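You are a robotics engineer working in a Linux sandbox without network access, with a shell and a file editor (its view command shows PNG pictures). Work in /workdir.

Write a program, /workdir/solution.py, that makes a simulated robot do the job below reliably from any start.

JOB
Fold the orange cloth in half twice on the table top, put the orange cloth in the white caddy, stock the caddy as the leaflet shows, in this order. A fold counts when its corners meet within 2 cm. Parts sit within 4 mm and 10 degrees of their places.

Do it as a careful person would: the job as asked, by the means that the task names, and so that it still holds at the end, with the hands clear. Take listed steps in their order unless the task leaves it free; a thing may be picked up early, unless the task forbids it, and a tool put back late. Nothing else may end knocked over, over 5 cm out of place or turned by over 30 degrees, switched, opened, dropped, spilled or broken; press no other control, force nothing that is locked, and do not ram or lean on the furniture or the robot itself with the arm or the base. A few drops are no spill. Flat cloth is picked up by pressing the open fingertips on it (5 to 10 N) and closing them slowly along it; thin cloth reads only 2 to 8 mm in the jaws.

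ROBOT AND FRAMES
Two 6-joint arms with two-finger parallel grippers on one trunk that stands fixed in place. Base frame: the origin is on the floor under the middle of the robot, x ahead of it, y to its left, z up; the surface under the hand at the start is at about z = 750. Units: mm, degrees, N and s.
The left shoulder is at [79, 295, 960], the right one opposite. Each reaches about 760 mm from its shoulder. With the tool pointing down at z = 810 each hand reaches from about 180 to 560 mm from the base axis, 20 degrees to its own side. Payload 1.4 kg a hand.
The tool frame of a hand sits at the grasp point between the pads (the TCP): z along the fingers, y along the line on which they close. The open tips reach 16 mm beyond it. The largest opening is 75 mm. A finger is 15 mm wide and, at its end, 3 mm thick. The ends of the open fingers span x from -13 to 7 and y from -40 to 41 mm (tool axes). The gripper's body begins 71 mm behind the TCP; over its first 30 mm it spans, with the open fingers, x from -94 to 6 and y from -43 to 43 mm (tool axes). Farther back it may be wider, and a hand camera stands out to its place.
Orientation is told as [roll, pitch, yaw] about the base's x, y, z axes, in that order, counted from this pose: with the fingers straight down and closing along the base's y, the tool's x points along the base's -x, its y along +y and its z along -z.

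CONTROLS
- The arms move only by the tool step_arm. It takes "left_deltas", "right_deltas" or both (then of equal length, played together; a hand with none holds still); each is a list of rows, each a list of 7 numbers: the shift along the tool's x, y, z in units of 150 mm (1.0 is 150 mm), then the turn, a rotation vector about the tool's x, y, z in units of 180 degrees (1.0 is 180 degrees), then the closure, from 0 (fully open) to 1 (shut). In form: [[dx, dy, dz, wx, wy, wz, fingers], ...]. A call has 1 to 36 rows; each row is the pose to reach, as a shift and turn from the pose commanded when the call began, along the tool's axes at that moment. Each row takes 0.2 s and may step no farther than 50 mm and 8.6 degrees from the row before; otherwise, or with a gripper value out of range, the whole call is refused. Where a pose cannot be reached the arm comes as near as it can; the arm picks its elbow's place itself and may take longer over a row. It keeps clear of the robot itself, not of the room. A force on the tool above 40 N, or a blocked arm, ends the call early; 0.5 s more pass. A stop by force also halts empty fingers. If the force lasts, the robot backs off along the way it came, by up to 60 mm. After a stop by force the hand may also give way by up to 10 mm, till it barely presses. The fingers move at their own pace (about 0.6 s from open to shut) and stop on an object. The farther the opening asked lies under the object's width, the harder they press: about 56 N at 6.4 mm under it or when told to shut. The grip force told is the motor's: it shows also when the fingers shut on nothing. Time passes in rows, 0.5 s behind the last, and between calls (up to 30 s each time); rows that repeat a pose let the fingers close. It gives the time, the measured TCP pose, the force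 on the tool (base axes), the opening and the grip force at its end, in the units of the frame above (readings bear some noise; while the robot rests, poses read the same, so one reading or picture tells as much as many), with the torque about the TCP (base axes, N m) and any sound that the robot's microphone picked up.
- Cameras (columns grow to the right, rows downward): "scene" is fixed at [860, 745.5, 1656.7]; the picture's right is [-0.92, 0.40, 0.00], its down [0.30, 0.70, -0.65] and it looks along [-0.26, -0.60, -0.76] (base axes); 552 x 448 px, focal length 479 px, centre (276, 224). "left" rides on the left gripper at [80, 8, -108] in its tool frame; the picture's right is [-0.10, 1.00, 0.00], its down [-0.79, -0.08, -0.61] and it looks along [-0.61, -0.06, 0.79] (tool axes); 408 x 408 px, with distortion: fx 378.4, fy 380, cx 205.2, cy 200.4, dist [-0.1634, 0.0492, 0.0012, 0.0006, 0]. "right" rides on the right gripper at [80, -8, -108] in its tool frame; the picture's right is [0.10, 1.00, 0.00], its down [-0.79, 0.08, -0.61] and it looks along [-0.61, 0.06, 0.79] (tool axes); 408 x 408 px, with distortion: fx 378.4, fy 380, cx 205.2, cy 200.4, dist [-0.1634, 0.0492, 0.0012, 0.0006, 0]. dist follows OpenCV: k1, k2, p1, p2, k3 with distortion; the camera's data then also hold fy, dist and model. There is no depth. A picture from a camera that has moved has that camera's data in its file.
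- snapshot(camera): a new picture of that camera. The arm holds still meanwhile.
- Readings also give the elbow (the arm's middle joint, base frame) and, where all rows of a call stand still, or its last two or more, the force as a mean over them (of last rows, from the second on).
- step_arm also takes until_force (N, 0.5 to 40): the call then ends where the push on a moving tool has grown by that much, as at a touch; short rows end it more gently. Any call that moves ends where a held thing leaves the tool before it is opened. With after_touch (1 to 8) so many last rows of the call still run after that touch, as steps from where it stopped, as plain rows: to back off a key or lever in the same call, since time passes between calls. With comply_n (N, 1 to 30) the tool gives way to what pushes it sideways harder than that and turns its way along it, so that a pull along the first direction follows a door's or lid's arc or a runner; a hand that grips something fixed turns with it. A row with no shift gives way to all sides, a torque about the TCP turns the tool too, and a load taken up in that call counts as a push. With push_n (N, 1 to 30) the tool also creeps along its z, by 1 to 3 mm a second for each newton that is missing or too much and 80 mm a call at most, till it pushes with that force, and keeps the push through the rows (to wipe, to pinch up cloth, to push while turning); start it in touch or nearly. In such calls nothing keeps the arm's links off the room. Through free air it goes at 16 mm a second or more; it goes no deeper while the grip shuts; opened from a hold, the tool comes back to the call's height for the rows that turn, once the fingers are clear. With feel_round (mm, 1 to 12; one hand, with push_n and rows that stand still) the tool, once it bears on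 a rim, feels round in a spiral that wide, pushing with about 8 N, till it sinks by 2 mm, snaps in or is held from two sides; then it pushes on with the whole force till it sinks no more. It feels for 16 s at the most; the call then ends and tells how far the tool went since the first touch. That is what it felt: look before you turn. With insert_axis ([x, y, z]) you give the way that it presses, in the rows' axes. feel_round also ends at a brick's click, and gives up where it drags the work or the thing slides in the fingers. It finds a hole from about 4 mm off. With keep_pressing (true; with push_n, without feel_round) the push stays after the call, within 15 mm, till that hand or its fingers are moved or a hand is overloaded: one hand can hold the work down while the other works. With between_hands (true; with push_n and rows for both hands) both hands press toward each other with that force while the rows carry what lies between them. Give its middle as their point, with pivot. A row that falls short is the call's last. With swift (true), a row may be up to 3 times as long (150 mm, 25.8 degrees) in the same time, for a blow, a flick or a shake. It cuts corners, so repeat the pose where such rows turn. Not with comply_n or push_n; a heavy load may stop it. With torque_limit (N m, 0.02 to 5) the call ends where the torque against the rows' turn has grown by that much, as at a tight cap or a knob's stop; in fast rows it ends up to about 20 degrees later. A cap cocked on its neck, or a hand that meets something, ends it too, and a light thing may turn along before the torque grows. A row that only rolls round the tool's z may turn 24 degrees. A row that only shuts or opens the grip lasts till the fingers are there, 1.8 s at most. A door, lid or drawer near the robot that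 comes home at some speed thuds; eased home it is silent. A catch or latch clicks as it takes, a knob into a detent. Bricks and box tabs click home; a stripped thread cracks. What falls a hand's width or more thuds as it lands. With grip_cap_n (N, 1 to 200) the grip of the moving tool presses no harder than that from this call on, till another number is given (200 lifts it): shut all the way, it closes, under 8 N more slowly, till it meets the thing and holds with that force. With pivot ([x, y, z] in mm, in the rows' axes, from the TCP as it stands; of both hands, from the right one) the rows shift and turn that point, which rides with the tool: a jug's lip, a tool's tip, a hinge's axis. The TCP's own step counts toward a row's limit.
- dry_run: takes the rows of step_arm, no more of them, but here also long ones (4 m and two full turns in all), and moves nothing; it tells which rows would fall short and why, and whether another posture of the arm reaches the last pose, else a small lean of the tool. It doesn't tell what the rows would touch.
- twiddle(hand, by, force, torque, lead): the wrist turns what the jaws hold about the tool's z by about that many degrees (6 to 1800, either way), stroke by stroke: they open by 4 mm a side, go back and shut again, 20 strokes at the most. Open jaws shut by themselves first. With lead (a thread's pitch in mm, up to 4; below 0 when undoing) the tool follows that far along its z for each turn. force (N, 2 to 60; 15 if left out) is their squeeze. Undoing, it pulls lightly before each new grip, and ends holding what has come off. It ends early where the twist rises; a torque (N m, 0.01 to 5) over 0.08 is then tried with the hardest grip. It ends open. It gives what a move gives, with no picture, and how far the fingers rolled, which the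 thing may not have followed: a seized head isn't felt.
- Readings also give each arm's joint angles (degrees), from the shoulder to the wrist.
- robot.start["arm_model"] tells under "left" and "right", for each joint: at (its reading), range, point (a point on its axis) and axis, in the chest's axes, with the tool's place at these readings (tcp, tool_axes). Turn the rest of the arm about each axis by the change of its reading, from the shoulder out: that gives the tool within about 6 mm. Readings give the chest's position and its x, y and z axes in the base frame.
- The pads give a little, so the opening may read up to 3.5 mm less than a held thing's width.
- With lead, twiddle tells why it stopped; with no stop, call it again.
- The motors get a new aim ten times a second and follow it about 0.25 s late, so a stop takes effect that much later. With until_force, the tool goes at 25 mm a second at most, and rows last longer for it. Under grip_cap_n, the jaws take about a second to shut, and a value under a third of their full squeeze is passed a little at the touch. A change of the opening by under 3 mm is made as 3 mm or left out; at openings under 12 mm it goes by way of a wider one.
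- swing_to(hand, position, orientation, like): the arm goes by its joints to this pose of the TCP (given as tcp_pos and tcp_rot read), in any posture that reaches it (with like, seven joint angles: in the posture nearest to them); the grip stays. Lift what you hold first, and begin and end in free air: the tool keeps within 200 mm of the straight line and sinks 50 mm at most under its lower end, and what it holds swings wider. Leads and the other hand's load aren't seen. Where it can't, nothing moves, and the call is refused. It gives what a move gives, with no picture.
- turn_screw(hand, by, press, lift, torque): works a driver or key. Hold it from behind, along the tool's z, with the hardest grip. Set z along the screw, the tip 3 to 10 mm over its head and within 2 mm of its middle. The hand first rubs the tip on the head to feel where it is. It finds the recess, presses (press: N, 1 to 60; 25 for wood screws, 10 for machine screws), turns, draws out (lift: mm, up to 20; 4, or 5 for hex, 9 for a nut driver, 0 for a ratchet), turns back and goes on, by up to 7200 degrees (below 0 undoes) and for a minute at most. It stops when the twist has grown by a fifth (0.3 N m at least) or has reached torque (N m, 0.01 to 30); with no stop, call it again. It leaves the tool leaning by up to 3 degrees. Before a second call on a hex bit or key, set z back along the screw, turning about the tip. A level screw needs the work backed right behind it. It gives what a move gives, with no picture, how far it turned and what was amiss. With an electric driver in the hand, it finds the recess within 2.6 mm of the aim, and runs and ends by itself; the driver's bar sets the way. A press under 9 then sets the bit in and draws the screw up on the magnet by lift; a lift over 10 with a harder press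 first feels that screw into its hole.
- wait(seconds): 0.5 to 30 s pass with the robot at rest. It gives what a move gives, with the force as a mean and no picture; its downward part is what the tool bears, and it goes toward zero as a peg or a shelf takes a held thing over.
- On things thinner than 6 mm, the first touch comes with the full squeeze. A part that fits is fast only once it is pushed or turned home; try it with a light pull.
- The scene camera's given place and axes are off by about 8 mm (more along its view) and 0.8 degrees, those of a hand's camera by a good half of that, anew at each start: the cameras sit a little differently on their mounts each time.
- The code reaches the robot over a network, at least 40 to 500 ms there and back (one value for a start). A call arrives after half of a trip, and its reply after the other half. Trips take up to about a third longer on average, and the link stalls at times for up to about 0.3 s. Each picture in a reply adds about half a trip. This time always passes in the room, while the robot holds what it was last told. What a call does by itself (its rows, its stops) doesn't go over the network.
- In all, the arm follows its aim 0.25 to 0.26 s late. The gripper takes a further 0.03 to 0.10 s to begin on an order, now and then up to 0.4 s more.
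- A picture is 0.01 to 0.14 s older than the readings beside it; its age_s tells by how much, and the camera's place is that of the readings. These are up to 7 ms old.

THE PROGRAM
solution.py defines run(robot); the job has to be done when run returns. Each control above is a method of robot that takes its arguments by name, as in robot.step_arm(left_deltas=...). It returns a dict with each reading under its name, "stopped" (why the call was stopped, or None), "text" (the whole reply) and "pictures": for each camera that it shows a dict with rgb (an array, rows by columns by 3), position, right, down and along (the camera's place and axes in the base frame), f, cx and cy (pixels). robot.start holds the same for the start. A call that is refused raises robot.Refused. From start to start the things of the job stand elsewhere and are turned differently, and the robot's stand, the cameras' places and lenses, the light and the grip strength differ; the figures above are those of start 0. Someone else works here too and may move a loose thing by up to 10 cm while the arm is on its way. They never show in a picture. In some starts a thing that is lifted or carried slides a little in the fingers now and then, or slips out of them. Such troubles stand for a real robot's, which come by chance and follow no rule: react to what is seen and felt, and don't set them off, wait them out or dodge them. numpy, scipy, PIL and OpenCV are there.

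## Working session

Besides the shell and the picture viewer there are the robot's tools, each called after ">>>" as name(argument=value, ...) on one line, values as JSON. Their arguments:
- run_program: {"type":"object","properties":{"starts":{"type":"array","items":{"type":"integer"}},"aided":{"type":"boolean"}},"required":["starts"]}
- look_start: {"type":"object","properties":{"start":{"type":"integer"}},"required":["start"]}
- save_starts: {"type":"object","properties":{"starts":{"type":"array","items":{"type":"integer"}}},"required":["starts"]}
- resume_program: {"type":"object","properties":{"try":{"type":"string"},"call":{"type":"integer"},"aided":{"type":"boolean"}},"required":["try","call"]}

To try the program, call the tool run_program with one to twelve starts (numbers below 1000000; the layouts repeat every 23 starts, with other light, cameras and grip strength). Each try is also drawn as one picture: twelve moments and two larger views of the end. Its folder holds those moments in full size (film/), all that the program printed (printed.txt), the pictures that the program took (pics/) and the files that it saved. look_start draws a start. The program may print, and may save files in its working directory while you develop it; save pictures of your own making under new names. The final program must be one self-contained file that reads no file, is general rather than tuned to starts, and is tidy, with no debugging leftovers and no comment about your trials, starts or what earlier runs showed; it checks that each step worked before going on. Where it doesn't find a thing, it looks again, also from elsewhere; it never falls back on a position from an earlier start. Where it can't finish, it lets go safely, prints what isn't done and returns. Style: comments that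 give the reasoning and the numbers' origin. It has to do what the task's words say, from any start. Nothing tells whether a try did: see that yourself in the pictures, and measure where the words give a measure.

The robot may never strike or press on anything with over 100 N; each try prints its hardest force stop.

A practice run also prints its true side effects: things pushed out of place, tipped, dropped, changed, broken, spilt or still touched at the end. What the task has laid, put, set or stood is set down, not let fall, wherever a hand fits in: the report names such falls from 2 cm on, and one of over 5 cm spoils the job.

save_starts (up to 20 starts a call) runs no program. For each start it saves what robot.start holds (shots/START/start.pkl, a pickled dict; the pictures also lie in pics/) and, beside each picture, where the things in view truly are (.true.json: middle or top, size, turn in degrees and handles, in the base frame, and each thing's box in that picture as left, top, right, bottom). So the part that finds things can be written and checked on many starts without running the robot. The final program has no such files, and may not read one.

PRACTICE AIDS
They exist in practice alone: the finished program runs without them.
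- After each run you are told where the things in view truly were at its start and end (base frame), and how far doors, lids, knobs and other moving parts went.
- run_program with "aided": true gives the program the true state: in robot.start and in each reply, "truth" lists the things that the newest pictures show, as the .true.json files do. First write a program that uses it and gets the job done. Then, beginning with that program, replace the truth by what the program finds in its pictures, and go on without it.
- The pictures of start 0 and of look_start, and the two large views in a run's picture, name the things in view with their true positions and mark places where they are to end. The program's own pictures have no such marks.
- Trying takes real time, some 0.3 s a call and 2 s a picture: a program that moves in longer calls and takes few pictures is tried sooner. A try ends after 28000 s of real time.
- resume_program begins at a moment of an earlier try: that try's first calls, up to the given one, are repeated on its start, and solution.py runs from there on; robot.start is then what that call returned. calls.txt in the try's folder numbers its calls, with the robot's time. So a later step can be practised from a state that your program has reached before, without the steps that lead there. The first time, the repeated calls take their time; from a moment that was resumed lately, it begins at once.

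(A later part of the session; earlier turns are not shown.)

>>> run_program(starts=[2597,2583,2596,2590,2591,2585,2586,2587], aided=true)

```text
start 2597: the program ran to its end; ended at 700 s after 380 calls; force stops 0; side effects: none; picture: runs/065_start2597/film.png
truly, at the start (base frame, mm): orange cloth middle [438.0, 331.0, 754.0], its own corners [[331.0, 468.0, 754.0], [302.0, 222.0, 753.0], [547.0, 208.0, 753.0], [569.0, 423.0, 753.0]], 98% lying open; table top top [750.0, 552.0, 750.0], turned 0.0 degrees; white caddy top [463.0, 610.0, 754.0], turned -90.0 degrees; sealed blue spray middle [409.0, 36.0, 814.0], turned -172.0 degrees; small refill bottle middle [349.0, -34.0, 768.0], turned -6.0 degrees; small water bottle middle [334.0, 119.0, 800.0], turned 136.0 degrees; orange funnel middle [409.0, 130.0, 787.0], turned -18.0 degrees; kit board middle [415.0, 90.0, 769.0], turned -91.0 degrees; small funnel middle [625.0, 365.0, 784.0], turned 0.0 degrees; white caddy middle [491.0, 610.0, 768.0], turned -90.0 degrees
truly, at the end (base frame, mm): orange cloth middle [461.0, 612.0, 770.0], its own corners [[413.0, 666.0, 762.0], [420.0, 689.0, 757.0], [411.0, 677.0, 768.0], [417.0, 667.0, 757.0]], 26% lying open; table top top [750.0, 552.0, 750.0], turned 0.0 degrees; white caddy top [470.0, 605.0, 754.0], turned -92.0 degrees; sealed blue spray middle [599.0, 698.0, 812.0], turned -82.0 degrees; small refill bottle middle [598.0, 648.0, 798.0], turned -118.0 degrees; small water bottle middle [596.0, 598.0, 798.0], turned -135.0 degrees; orange funnel middle [595.0, 542.0, 785.0], turned 72.0 degrees; neck brush middle [593.0, 497.0, 810.0], turned 86.0 degrees; white caddy middle [498.0, 605.0, 768.0], turned -92.0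 degrees
truly, parts that move: bottle carton lid turns from 0 (shut) to 150 (open) degrees: -0 at the start, -0 to -0 on the way, -0 at the end; black spray button slides from 0 (shut) to 6 (open) mm: -0 at the start, -0 to -0 on the way, -0 at the end
found 53| clear 82| s 2.5 2.9 F1 1 [10, 4] 213| s 74.9 s 4.3 F2 1 [5, 7, 18, 12, 16, 16] 340| s 8.6 in 1 [5, 14, 24, 12, 11, 22] 395| drawn 423| spr 475| ref 546| wat 600| fun 625| bru 665| back [ 5.  5. -1.] [4, 15, 24, 12, 11, 22] 696| The job is done.

start 2583: the program ran to its end; ended at 1199 s after 531 calls; force stops 0; side effects: none; picture: runs/065_start2583/film.png
truly, at the start (base frame, mm): orange cloth middle [549.0, 127.0, 754.0], its own corners [[557.0, 301.0, 754.0], [375.0, 132.0, 753.0], [553.0, -38.0, 753.0], [708.0, 111.0, 753.0]], 98% lying open; table top top [920.0, 72.0, 750.0], turned -45.0 degrees; sealed blue spray middle [251.0, -78.0, 766.0], turned 121.0 degrees; small refill bottle middle [365.0, -24.0, 800.0], turned 66.0 degrees; small water bottle middle [318.0, 21.0, 800.0], turned 43.0 degrees; orange funnel middle [461.0, -35.0, 787.0], turned 46.0 degrees; neck brush middle [389.0, -107.0, 812.0], turned -59.0 degrees; kit board middle [388.0, -32.0, 769.0], turned -149.0 degrees; bottle carton lid middle [604.0, -421.0, 878.0], turned to -0.0 degrees (shut 0.0, open 150.0); wiping cloth middle [465.0, -237.0, 760.0], its own corners [[475.0, -184.0, 753.0], [583.0, -213.0, 753.0], [516.0, -281.0, 760.0], [332.0, -229.0, 767.0]], 65% lying open; bottle carton middle [612.0, -414.0, 814.0], turned -45.0 degrees; sponge middle [615.0, -64.0, 766.0]
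truly, at the end (base frame, mm): orange cloth middle [749.0, 308.0, 771.0], its own corners [[768.0, 386.0, 768.0], [770.0, 381.0, 773.0], [755.0, 387.0, 778.0], [746.0, 380.0, 757.0]], 26% lying open; table top top [920.0, 72.0, 750.0], turned -45.0 degrees; white caddy top [761.0, 326.0, 754.0], turned -133.0 degrees; sealed blue spray middle [919.0, 309.0, 812.0], turned -102.0 degrees; small refill bottle middle [884.0, 274.0, 798.0], turned -166.0 degrees; orange funnel middle [480.0, -36.0, 764.0], turned 109.0 degrees; neck brush middle [781.0, 165.0, 810.0], turned 88.0 degrees; bottle carton lid middle [604.0, -421.0, 878.0], turned to -0.0 degrees (shut 0.0, open 150.0); wiping cloth middle [465.0, -237.0, 760.0], its own corners [[475.0, -184.0, 753.0], [583.0, -213.0, 753.0], [516.0, -281.0, 760.0], [332.0, -229.0, 767.0]], 65% lying open; bottle carton middle [612.0, -414.0, 814.0], turned -45.0 degrees
truly, parts that move: bottle carton lid turns from 0 (shut) to 150 (open) degrees: -0 at the start, -0 to -0 on the way, -0 at the end; black spray button slides from 0 (shut) to 6 (open) mm: -0 at the start, -0 to -0 on the way, -0 at the end; white spray button slides from 0 (shut) to 6 (open) mm: -0 at the start, -0 to -0 on the way, -0 at the end
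found 48| [Trouble: the right hand was stopped on its way: stopped in row 11 (rig] clear 146| s 2.3 2.5 F1 1 [7, 13] 299| s 62.5 s 5.6 F2 1 [6, 3, 5, 12, 6, 12] 427| s 8.5 in 1 [23, 17, 6, 11, 14, 23] 488| drawn 519| [Trouble: no hand can take the lying spray] spr 658| ref 705| [Trouble: the left hand was stopped on its way: stopped in row 8 (left ] [Trouble: not found: water bottle] [Trouble: not found: water bottle] [Trouble: not found: water bottle] [Trouble: not found: water bottle] [Trouble: not found: water bottle] [Trouble: not found: water bottle] [Trouble: no hand can take the funnel and set it down] [Trouble: no room can be made around the funnel] [Trouble: no hand can take the lying funnel] [Trouble: no room can be made around the funnel] [Trouble: no hand can take the lying funnel] [Trouble: no room can be made around the funnel] [Trouble: no hand can take the lying funnel] bru 1132| back [-9. -5.  2.] [23, 16, 5, 11, 13, 24] 1196| Not done: water bottle in its hole, funnel in its hole

start 2596: the program ran to its end; ended at 711 s after 386 calls; force stops 10, the hardest at 54 N; side effects: none; picture: runs/065_start2596/film.png
truly, at the start (base frame, mm): orange cloth middle [432.0, 321.0, 754.0], its own corners [[313.0, 448.0, 754.0], [306.0, 200.0, 753.0], [552.0, 209.0, 753.0], [554.0, 424.0, 753.0]], 98% lying open; sealed blue spray middle [426.0, 20.0, 814.0], turned -103.0 degrees; small refill bottle middle [407.0, 204.0, 771.0], turned -168.0 degrees; small water bottle middle [345.0, 113.0, 800.0], turned 118.0 degrees; orange funnel middle [495.0, 113.0, 787.0], turned 9.0 degrees; neck brush middle [505.0, 48.0, 812.0], turned 9.0 degrees; kit board middle [435.0, 75.0, 769.0], turned -81.0 degrees; small funnel middle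 [625.0, 365.0, 784.0], turned 0.0 degrees; sponge middle [630.0, 240.0, 766.0]; white caddy middle [491.0, 610.0, 768.0], turned -90.0 degrees
truly, at the end (base frame, mm): orange cloth middle [337.0, 375.0, 762.0], its own corners [[279.0, 420.0, 756.0], [263.0, 416.0, 743.0], [260.0, 394.0, 750.0], [283.0, 419.0, 751.0]], 30% lying open; white caddy top [463.0, 610.0, 754.0], turned -90.0 degrees; sealed blue spray middle [426.0, 20.0, 814.0], turned -103.0 degrees; small refill bottle middle [356.0, -39.0, 794.0], turned 81.0 degrees; small water bottle middle [388.0, 93.0, 800.0], turned 118.0 degrees; orange funnel middle [495.0, 113.0, 787.0], turned 9.0 degrees; neck brush middle [505.0, 48.0, 812.0], turned 9.0 degrees; white caddy middle [491.0, 610.0, 768.0], turned -90.0 degrees
truly, parts that move: black spray button slides from 0 (shut) to 6 (open) mm: -0 at the start, -0 to -0 on the way, -0 at the end; white spray button slides from 0 (shut) to 6 (open) mm: -0 at the start, -0 to -0 on the way, -0 at the end
found 47| clear 98| s 2.6 3.3 F1 1 [13, 3] 185| s 74.9 s 74.9 s 74.9 s 7.6 F2 0 [10, 6, 24, 33, 23, 34] 450| s 74.9 s 74.9 s 74.6 s 74.9 s 74.6 [Trouble: the folded cloth could not be taken] s 61.1 s 61.1 s 60.7 s 70.0 s 61.7 [Trouble: the folded cloth could not be taken] [Given up: the folded cloth could not be taken] Not done: second fold, cloth in the caddy, spray in its hole, refill bottle in its hole, water bottle in its hole, funnel in its hole, brush in its hole

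start 2590: the program ran to its end; ended at 594 s after 320 calls; force stops 0; side effects: none; picture: runs/065_start2590/film.png
truly, at the start (base frame, mm): orange cloth middle [521.0, 101.0, 754.0], its own corners [[519.0, 275.0, 754.0], [348.0, 95.0, 753.0], [535.0, -63.0, 753.0], [681.0, 95.0, 753.0]], 98% lying open; white caddy top [723.0, 281.0, 754.0], turned -135.0 degrees; sealed blue spray middle [346.0, 117.0, 766.0], turned -29.0 degrees; small refill bottle middle [340.0, -6.0, 800.0], turned 72.0 degrees; small water bottle middle [247.0, -163.0, 768.0], turned -43.0 degrees; orange funnel middle [452.0, -83.0, 781.0], turned 141.0 degrees; neck brush middle [353.0, -138.0, 812.0], turned -45.0 degrees; kit board middle [334.0, -65.0, 769.0], turned -135.0 degrees; wiping cloth middle [429.0, -272.0, 760.0], its own corners [[439.0, -219.0, 753.0], [548.0, -248.0, 753.0], [481.0, -316.0, 760.0], [297.0, -264.0, 767.0]], 65% lying open; sponge middle [580.0, -99.0, 766.0]; label middle [635.0, -262.0, 751.0], turned -45.0 degrees; small funnel middle [665.0, -7.0, 784.0], turned -45.0 degrees; label middle [659.0, -238.0, 751.0], turned -45.0 degrees; bottle carton lid middle [569.0, -457.0, 878.0], turned to -0.0 degrees (shut 0.0, open 150.0); black spray button middle [740.0, -101.0, 863.0], slid to -0.0 (shut 0.0, open 6.0); label backing card middle [665.0, -268.0, 750.0], turned -45.0 degrees
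truly, at the end (base frame, mm): orange cloth middle [718.0, 275.0, 767.0], its own corners [[727.0, 352.0, 763.0], [719.0, 362.0, 767.0], [723.0, 355.0, 774.0], [726.0, 351.0, 757.0]], 27% lying open; white caddy top [720.0, 265.0, 754.0], turned -138.0 degrees; sealed blue spray middle [335.0, -9.0, 814.0], turned -163.0 degrees; small refill bottle middle [839.0, 202.0, 798.0], turned 23.0 degrees; small water bottle middle [801.0, 168.0, 798.0], turned 163.0 degrees; orange funnel middle [760.0, 130.0, 785.0], turned -33.0 degrees; neck brush middle [726.0, 101.0, 810.0], turned 60.0 degrees; bottle carton lid middle [569.0, -457.0, 878.0], turned to -0.0 degrees (shut 0.0, open 150.0); wiping cloth middle [429.0, -272.0, 760.0], its own corners [[439.0, -219.0, 753.0], [548.0, -248.0, 753.0], [481.0, -316.0, 760.0], [297.0, -264.0, 767.0]], 65% lying open; bottle carton middle [576.0, -449.0, 814.0], turned -45.0 degrees
truly, parts that move: bottle carton lid turns from 0 (shut) to 150 (open) degrees: -0 at the start, -0 to -0 on the way, -0 at the end; black spray button slides from 0 (shut) to 6 (open) mm: -0 at the start, -0 to -0 on the way, -0 at the end; white spray button slides from 0 (shut) to 6 (open) mm: -0 at the start, -0 to -0 on the way, -0 at the end
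found 41| clear 72| s 2.2 2.8 F1 1 [2, 2] 157| s 6.0 F2 1 [3, 16, 11, 3, 6, 13] 227| s 8.4 in 1 [1, 8, 13, 5, 4, 14] 261| drawn 292| [Trouble: the hand cannot set the spray down as it holds it] [Trouble: the hand cannot set the spray down as it holds it] [Trouble: the hand cannot set the spray down as it holds it] [Trouble: the hand cannot set the spray down as it holds it] [Trouble: the hand cannot set the spray down as it holds it] [Trouble: the hand cannot set the spray down as it holds it] [Trouble: the hand cannot set the spray down as it holds it] ref 369| [Trouble: no hand can take the lying water bottle] wat 489| fun 527| bru 560| back [16.  9. -3.] [1, 8, 13, 5, 5, 13] 590| Not done: spray in its hole

start 2591: the program ran to its end; ended at 550 s after 276 calls; force stops 0; side effects: none; picture: runs/065_start2591/film.png
truly, at the start (base frame, mm): orange cloth middle [513.0, 37.0, 754.0], its own corners [[523.0, 211.0, 754.0], [339.0, 44.0, 753.0], [515.0, -128.0, 753.0], [672.0, 20.0, 753.0]], 98% lying open; table top top [885.0, -34.0, 750.0], turned -45.0 degrees; white caddy top [723.0, 210.0, 754.0], turned -135.0 degrees; sealed blue spray middle [279.0, -257.0, 766.0], turned -44.0 degrees; small refill bottle middle [359.0, 20.0, 771.0], turned -39.0 degrees; small water bottle middle [221.0, -197.0, 768.0], turned 139.0 degrees; orange funnel middle [413.0, -158.0, 787.0], turned -40.0 degrees; neck brush middle [371.0, -209.0, 812.0], turned -40.0 degrees; kit board middle [345.0, -138.0, 769.0], turned -130.0 degrees; wiping cloth middle [429.0, -343.0, 760.0], its own corners [[439.0, -290.0, 753.0], [548.0, -319.0, 753.0], [480.0, -387.0, 760.0], [297.0, -335.0, 767.0]], 65% lying open; sponge middle [580.0, -170.0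, 766.0]; small funnel middle [665.0, -78.0, 784.0], turned -45.0 degrees
truly, at the end (base frame, mm): orange cloth middle [717.0, 206.0, 766.0], its own corners [[737.0, 285.0, 763.0], [726.0, 292.0, 767.0], [726.0, 281.0, 774.0], [732.0, 283.0, 757.0]], 28% lying open; table top top [885.0, -34.0, 750.0], turned -45.0 degrees; white caddy top [713.0, 191.0, 754.0], turned -139.0 degrees; sealed blue spray middle [279.0, -257.0, 766.0], turned -44.0 degrees; small refill bottle middle [833.0, 128.0, 798.0], turned -4.0 degrees; small water bottle middle [794.0, 95.0, 798.0], turned -54.0 degrees; orange funnel middle [751.0, 57.0, 785.0], turned 138.0 degrees; neck brush middle [719.0, 28.0, 810.0], turned 0.0 degrees; wiping cloth middle [429.0, -343.0, 760.0], its own corners [[439.0, -290.0, 753.0], [548.0, -319.0, 753.0], [480.0, -387.0, 760.0], [297.0, -335.0, 767.0]], 65% lying open; bottle carton lid middle [569.0, -527.0, 878.0], turned to -0.0 degrees (shut 0.0, open 150.0); bottle carton middle [576.0, -520.0, 814.0], turned -45.0 degrees; kit board middle [349.0, -140.0, 769.0], turned -129.0 degrees
truly, parts that move: bottle carton lid turns from 0 (shut) to 150 (open) degrees: -0 at the start, -0 to -0 on the way, -0 at the end; black spray button slides from 0 (shut) to 6 (open) mm: -0 at the start, -0 to -0 on the way, -0 at the end; white spray button slides from 0 (shut) to 6 (open) mm: -0 at the start, -0 to -0 on the way, -0 at the end
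found 42| clear 70| s 2.4 2.7 F1 1 [3, 10] 165| s 5.4 F2 1 [0, 24, 14, 12, 12, 14] 245| s 8.7 in 1 [4, 11, 13, 5, 10, 11] 281| drawn 311| [Trouble: no hand can take the lying spray] [Trouble: no room can be made around the spray] [Trouble: no hand can take the lying spray] [Trouble: no room can be made around the spray] [Trouble: no hand can take the lying spray] [Trouble: no room can be made around the spray] [Trouble: no hand can take the lying spray] ref 354| wat 449| fun 478| bru 511| back [22.  6. -4.] [5, 11, 13, 6, 12, 11] 546| Not done: spray in its hole

start 2585: the program ran to its end; ended at 609 s after 282 calls; force stops 0; side effects: none; picture: runs/065_start2585/film.png
truly, at the start (base frame, mm): orange cloth middle [517.0, 29.0, 754.0], its own corners [[529.0, 202.0, 754.0], [343.0, 37.0, 753.0], [517.0, -136.0, 753.0], [676.0, 10.0, 753.0]], 98% lying open; table top top [885.0, -34.0, 750.0], turned -45.0 degrees; white caddy top [723.0, 210.0, 754.0], turned -135.0 degrees; sealed blue spray middle [203.0, -200.0, 765.0], turned -42.0 degrees; small refill bottle middle [307.0, -188.0, 800.0], turned -32.0 degrees; small water bottle middle [320.0, -59.0, 800.0], turned -45.0 degrees; orange funnel middle [456.0, -165.0, 781.0], turned 49.0 degrees; neck brush middle [353.0, -208.0, 812.0], turned -45.0 degrees; kit board middle [334.0, -136.0, 769.0], turned -135.0 degrees; wiping cloth middle [429.0, -343.0, 760.0], its own corners [[440.0, -290.0, 753.0], [548.0, -319.0, 753.0], [481.0, -387.0, 760.0], [297.0, -335.0, 767.0]], 65% lying open; sponge middle [580.0, -169.0, 766.0]
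truly, at the end (base frame, mm): orange cloth middle [708.0, 202.0, 771.0], its own corners [[722.0, 274.0, 759.0], [721.0, 280.0, 765.0], [723.0, 281.0, 771.0], [710.0, 272.0, 757.0]], 25% lying open; white caddy top [717.0, 190.0, 754.0], turned -139.0 degrees; sealed blue spray middle [203.0, -200.0, 765.0], turned -42.0 degrees; small refill bottle middle [835.0, 125.0, 798.0], turned 50.0 degrees; small water bottle middle [796.0, 93.0, 798.0], turned 136.0 degrees; orange funnel middle [754.0, 56.0, 785.0], turned -104.0 degrees; neck brush middle [720.0, 27.0, 810.0], turned -5.0 degrees; wiping cloth middle [429.0, -343.0, 760.0], its own corners [[440.0, -290.0, 753.0], [548.0, -319.0, 753.0], [481.0, -387.0, 760.0], [297.0, -335.0, 767.0]], 65% lying open; bottle carton lid middle [569.0, -527.0, 878.0], turned to -0.0 degrees (shut 0.0, open 150.0); bottle carton middle [576.0, -519.0, 814.0], turned -45.0 degrees; kit board middle [335.0, -135.0, 769.0], turned -134.0 degrees
truly, parts that move: bottle carton lid turns from 0 (shut) to 150 (open) degrees: -0 at the start, -0 to -0 on the way, -0 at the end; black spray button slides from 0 (shut) to 6 (open) mm: -0 at the start, -0 to -0 on the way, -0 at the end; white spray button slides from 0 (shut) to 6 (open) mm: -0 at the start, -0 to -0 on the way, -0 at the end
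found 49| clear 49| s 2.6 2.6 F1 1 [1, 11] 183| s 4.6 F2 1 [1, 10, 1, 10, 10, 0] 264| s 8.9 in 1 [11, 2, 6, 16, 7, 13] 319| drawn 352| [Trouble: no hand can take the lying spray] [Trouble: no hand can take the lying spray] [Trouble: no room can be made around the spray] [Trouble: no hand can take the lying spray] [Trouble: no room can be made around the spray] [Trouble: no hand can take the lying spray] [Trouble: no room can be made around the spray] [Trouble: the right hand was stopped on its way: stopped in row 8 (righ] ref 472| wat 500| fun 534| bru 567| back [20.  9. -4.] [12, 2, 6, 16, 7, 14] 605| Not done: spray in its hole

start 2586: the program ran to its end; ended at 804 s after 412 calls; force stops 0; side effects: none; picture: runs/065_start2586/film.png
truly, at the start (base frame, mm): orange cloth middle [516.0, 102.0, 754.0], its own corners [[508.0, 276.0, 754.0], [342.0, 92.0, 753.0], [534.0, -61.0, 753.0], [676.0, 101.0, 753.0]], 97% lying open; white caddy top [723.0, 281.0, 754.0], turned -135.0 degrees; sealed blue spray middle [275.0, -187.0, 765.0], turned -35.0 degrees; small refill bottle middle [409.0, 40.0, 771.0], turned -29.0 degrees; small water bottle middle [253.0, -29.0, 800.0], turned 119.0 degrees; orange funnel middle [413.0, -80.0, 787.0], turned -35.0 degrees; neck brush middle [375.0, -135.0, 812.0], turned -35.0 degrees; bottle carton lid middle [569.0, -457.0, 878.0], turned to -0.0 degrees (shut 0.0, open 150.0); wiping cloth middle [429.0, -272.0, 760.0], its own corners [[439.0, -219.0, 753.0], [548.0, -248.0, 753.0], [481.0, -316.0, 760.0], [297.0, -264.0, 767.0]], 65% lying open; kit board middle [343.0, -66.0, 769.0], turned -125.0 degrees; bottle carton middle [576.0, -449.0, 814.0], turned -45.0 degrees; small funnel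 middle [665.0, -7.0, 784.0], turned -45.0 degrees; sponge middle [580.0, -99.0, 766.0]
truly, at the end (base frame, mm): orange cloth middle [723.0, 301.0, 767.0], its own corners [[730.0, 386.0, 763.0], [737.0, 378.0, 769.0], [715.0, 376.0, 773.0], [726.0, 387.0, 757.0]], 27% lying open; white caddy top [727.0, 290.0, 754.0], turned -134.0 degrees; sealed blue spray middle [884.0, 271.0, 812.0], turned -121.0 degrees; small refill bottle middle [850.0, 236.0, 798.0], turned 31.0 degrees; small water bottle middle [815.0, 201.0, 798.0], turned -9.0 degrees; orange funnel middle [776.0, 160.0, 785.0], turned 132.0 degrees; neck brush middle [745.0, 128.0, 810.0], turned 12.0 degrees; bottle carton lid middle [569.0, -457.0, 878.0], turned to -0.0 degrees (shut 0.0, open 150.0); wiping cloth middle [429.0, -272.0, 760.0], its own corners [[439.0, -219.0, 753.0], [548.0, -248.0, 753.0], [481.0, -316.0, 761.0], [297.0, -264.0, 767.0]], 65% lying open; bottle carton middle [576.0, -449.0, 814.0], turned -45.0 degrees
truly, parts that move: bottle carton lid turns from 0 (shut) to 150 (open) degrees: -0 at the start, -0 to -0 on the way, -0 at the end; black spray button slides from 0 (shut) to 6 (open) mm: -0 at the start, -0 to -0 on the way, -0 at the end; white spray button slides from 0 (shut) to 6 (open) mm: -0 at the start, -0 to -0 on the way, -0 at the end
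found 42| clear 71| s 56.8 56.4 s 2.4 3.0 F1 1 [4, 15] 219| s 5.6 F2 1 [5, 9, 12, 14, 12, 10] 368| s 8.8 in 1 [4, 19, 11, 11, 14, 14] 421| drawn 453| spr 575| ref 650| wat 682| fun 711| bru 745| back [-11.  -6.   1.] [4, 22, 11, 16, 18, 14] 801| The job is done.

start 2587: the program ran to its end; ended at 403 s after 191 calls; force stops 0; side effects: kit cloth on the floor; picture: runs/065_start2587/film.png
truly, at the start (base frame, mm): orange cloth middle [515.0, 10.0, 754.0], its own corners [[518.0, 184.0, 754.0], [340.0, 11.0, 753.0], [523.0, -154.0, 753.0], [674.0, -1.0, 753.0]], 97% lying open; table top top [885.0, -34.0, 750.0], turned -45.0 degrees; white caddy top [723.0, 210.0, 754.0], turned -135.0 degrees; sealed blue spray middle [201.0, -201.0, 765.0], turned -36.0 degrees; small refill bottle middle [344.0, -117.0, 800.0], turned -44.0 degrees; small water bottle middle [272.0, -90.0, 800.0], turned -44.0 degrees; orange funnel middle [334.0, -37.0, 781.0], turned -57.0 degrees; neck brush middle [345.0, -216.0, 812.0], turned -44.0 degrees; kit board middle [325.0, -143.0, 769.0], turned -134.0 degrees; wiping cloth middle [429.0, -343.0, 760.0], its own corners [[439.0, -290.0, 753.0], [548.0, -319.0, 753.0], [480.0, -387.0, 760.0], [297.0, -335.0, 767.0]], 65% lying open; sponge middle [580.0, -170.0, 766.0]; label middle [635.0, -333.0, 751.0], turned -45.0 degrees; small funnel middle [665.0, -78.0, 784.0], turned -45.0 degrees; label middle [659.0, -309.0, 751.0], turned -45.0 degrees; bottle carton lid middle [569.0, -527.0, 878.0], turned to -0.0 degrees (shut 0.0, open 150.0); black spray button middle [740.0, -172.0, 863.0], slid to -0.0 (shut 0.0, open 6.0)
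truly, at the end (base frame, mm): orange cloth middle [433.0, 159.0, 15.0], its own corners [[546.0, 284.0, 3.0], [447.0, 81.0, 5.0], [417.0, 9.0, 4.0], [444.0, 215.0, 40.0]], 44% lying open; white caddy top [723.0, 210.0, 754.0], turned -135.0 degrees; sealed blue spray middle [201.0, -201.0, 765.0], turned -36.0 degrees; small refill bottle middle [344.0, -117.0, 800.0], turned -44.0 degrees; small water bottle middle [272.0, -90.0, 800.0], turned -44.0 degrees; orange funnel middle [334.0, -37.0, 781.0], turned -57.0 degrees; neck brush middle [345.0, -216.0, 812.0], turned -44.0 degrees; wiping cloth middle [429.0, -343.0, 760.0], its own corners [[439.0, -290.0, 753.0], [548.0, -319.0, 753.0], [480.0, -387.0, 760.0], [297.0, -335.0, 767.0]], 65% lying open; bottle carton lid middle [569.0, -527.0, 878.0], turned to -0.0 degrees (shut 0.0, open 150.0); bottle carton middle [576.0, -520.0, 814.0], turned -45.0 degrees; kit board middle [325.0, -143.0, 769.0], turned -134.0 degrees
truly, parts that move: bottle carton lid turns from 0 (shut) to 150 (open) degrees: -0 at the start, -0 to -0 on the way, -0 at the end; black spray button slides from 0 (shut) to 6 (open) mm: -0 at the start, -0 to -0 on the way, -0 at the end; white spray button slides from 0 (shut) to 6 (open) mm: -0 at the start, -0 to -0 on the way, -0 at the end
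found 47| clear 47| [Trouble: the cloth could not be slid to the table's edge] [Trouble: the cloth's corners were not found] [Trouble: the cloth's corners were not found] [Given up: the cloth's corners were not found] Not done: first fold, second fold, cloth in the caddy, spray in its hole, refill bottle in its hole, water bottle in its hole, funnel in its hole, brush in its hole
```

```bash
cd /workdir; ls; wc -l src/*.py; ls runs | tail -10
```

```text
an1.py
an10.py
an11.py
an2.py
an3.py
an4.py
an5.py
an6.py
an7.py
an8.py
an9.py
exp
fake.py
h4.sh
lay.py
mk.sh
mont.py
old
pics
runs
shots
show.py
solution.py
src
start0
t_caddy.py
t_survey.py
tab.py
tl.sh
tmp
zoom.py
   172 src/10_geometry.py
   216 src/20_arm.py
   194 src/25_shape.py
   150 src/30_view.py
   132 src/40_caddy.py
   258 src/50_survey.py
   244 src/60_parts.py
   418 src/65_kit.py
   595 src/70_cloth.py
   246 src/80_stock.py
   105 src/90_run.py
  2730 total
064_start2569
064_start2574
065_start2583
065_start2585
065_start2586
065_start2587
065_start2590
065_start2591
065_start2596
065_start2597
```

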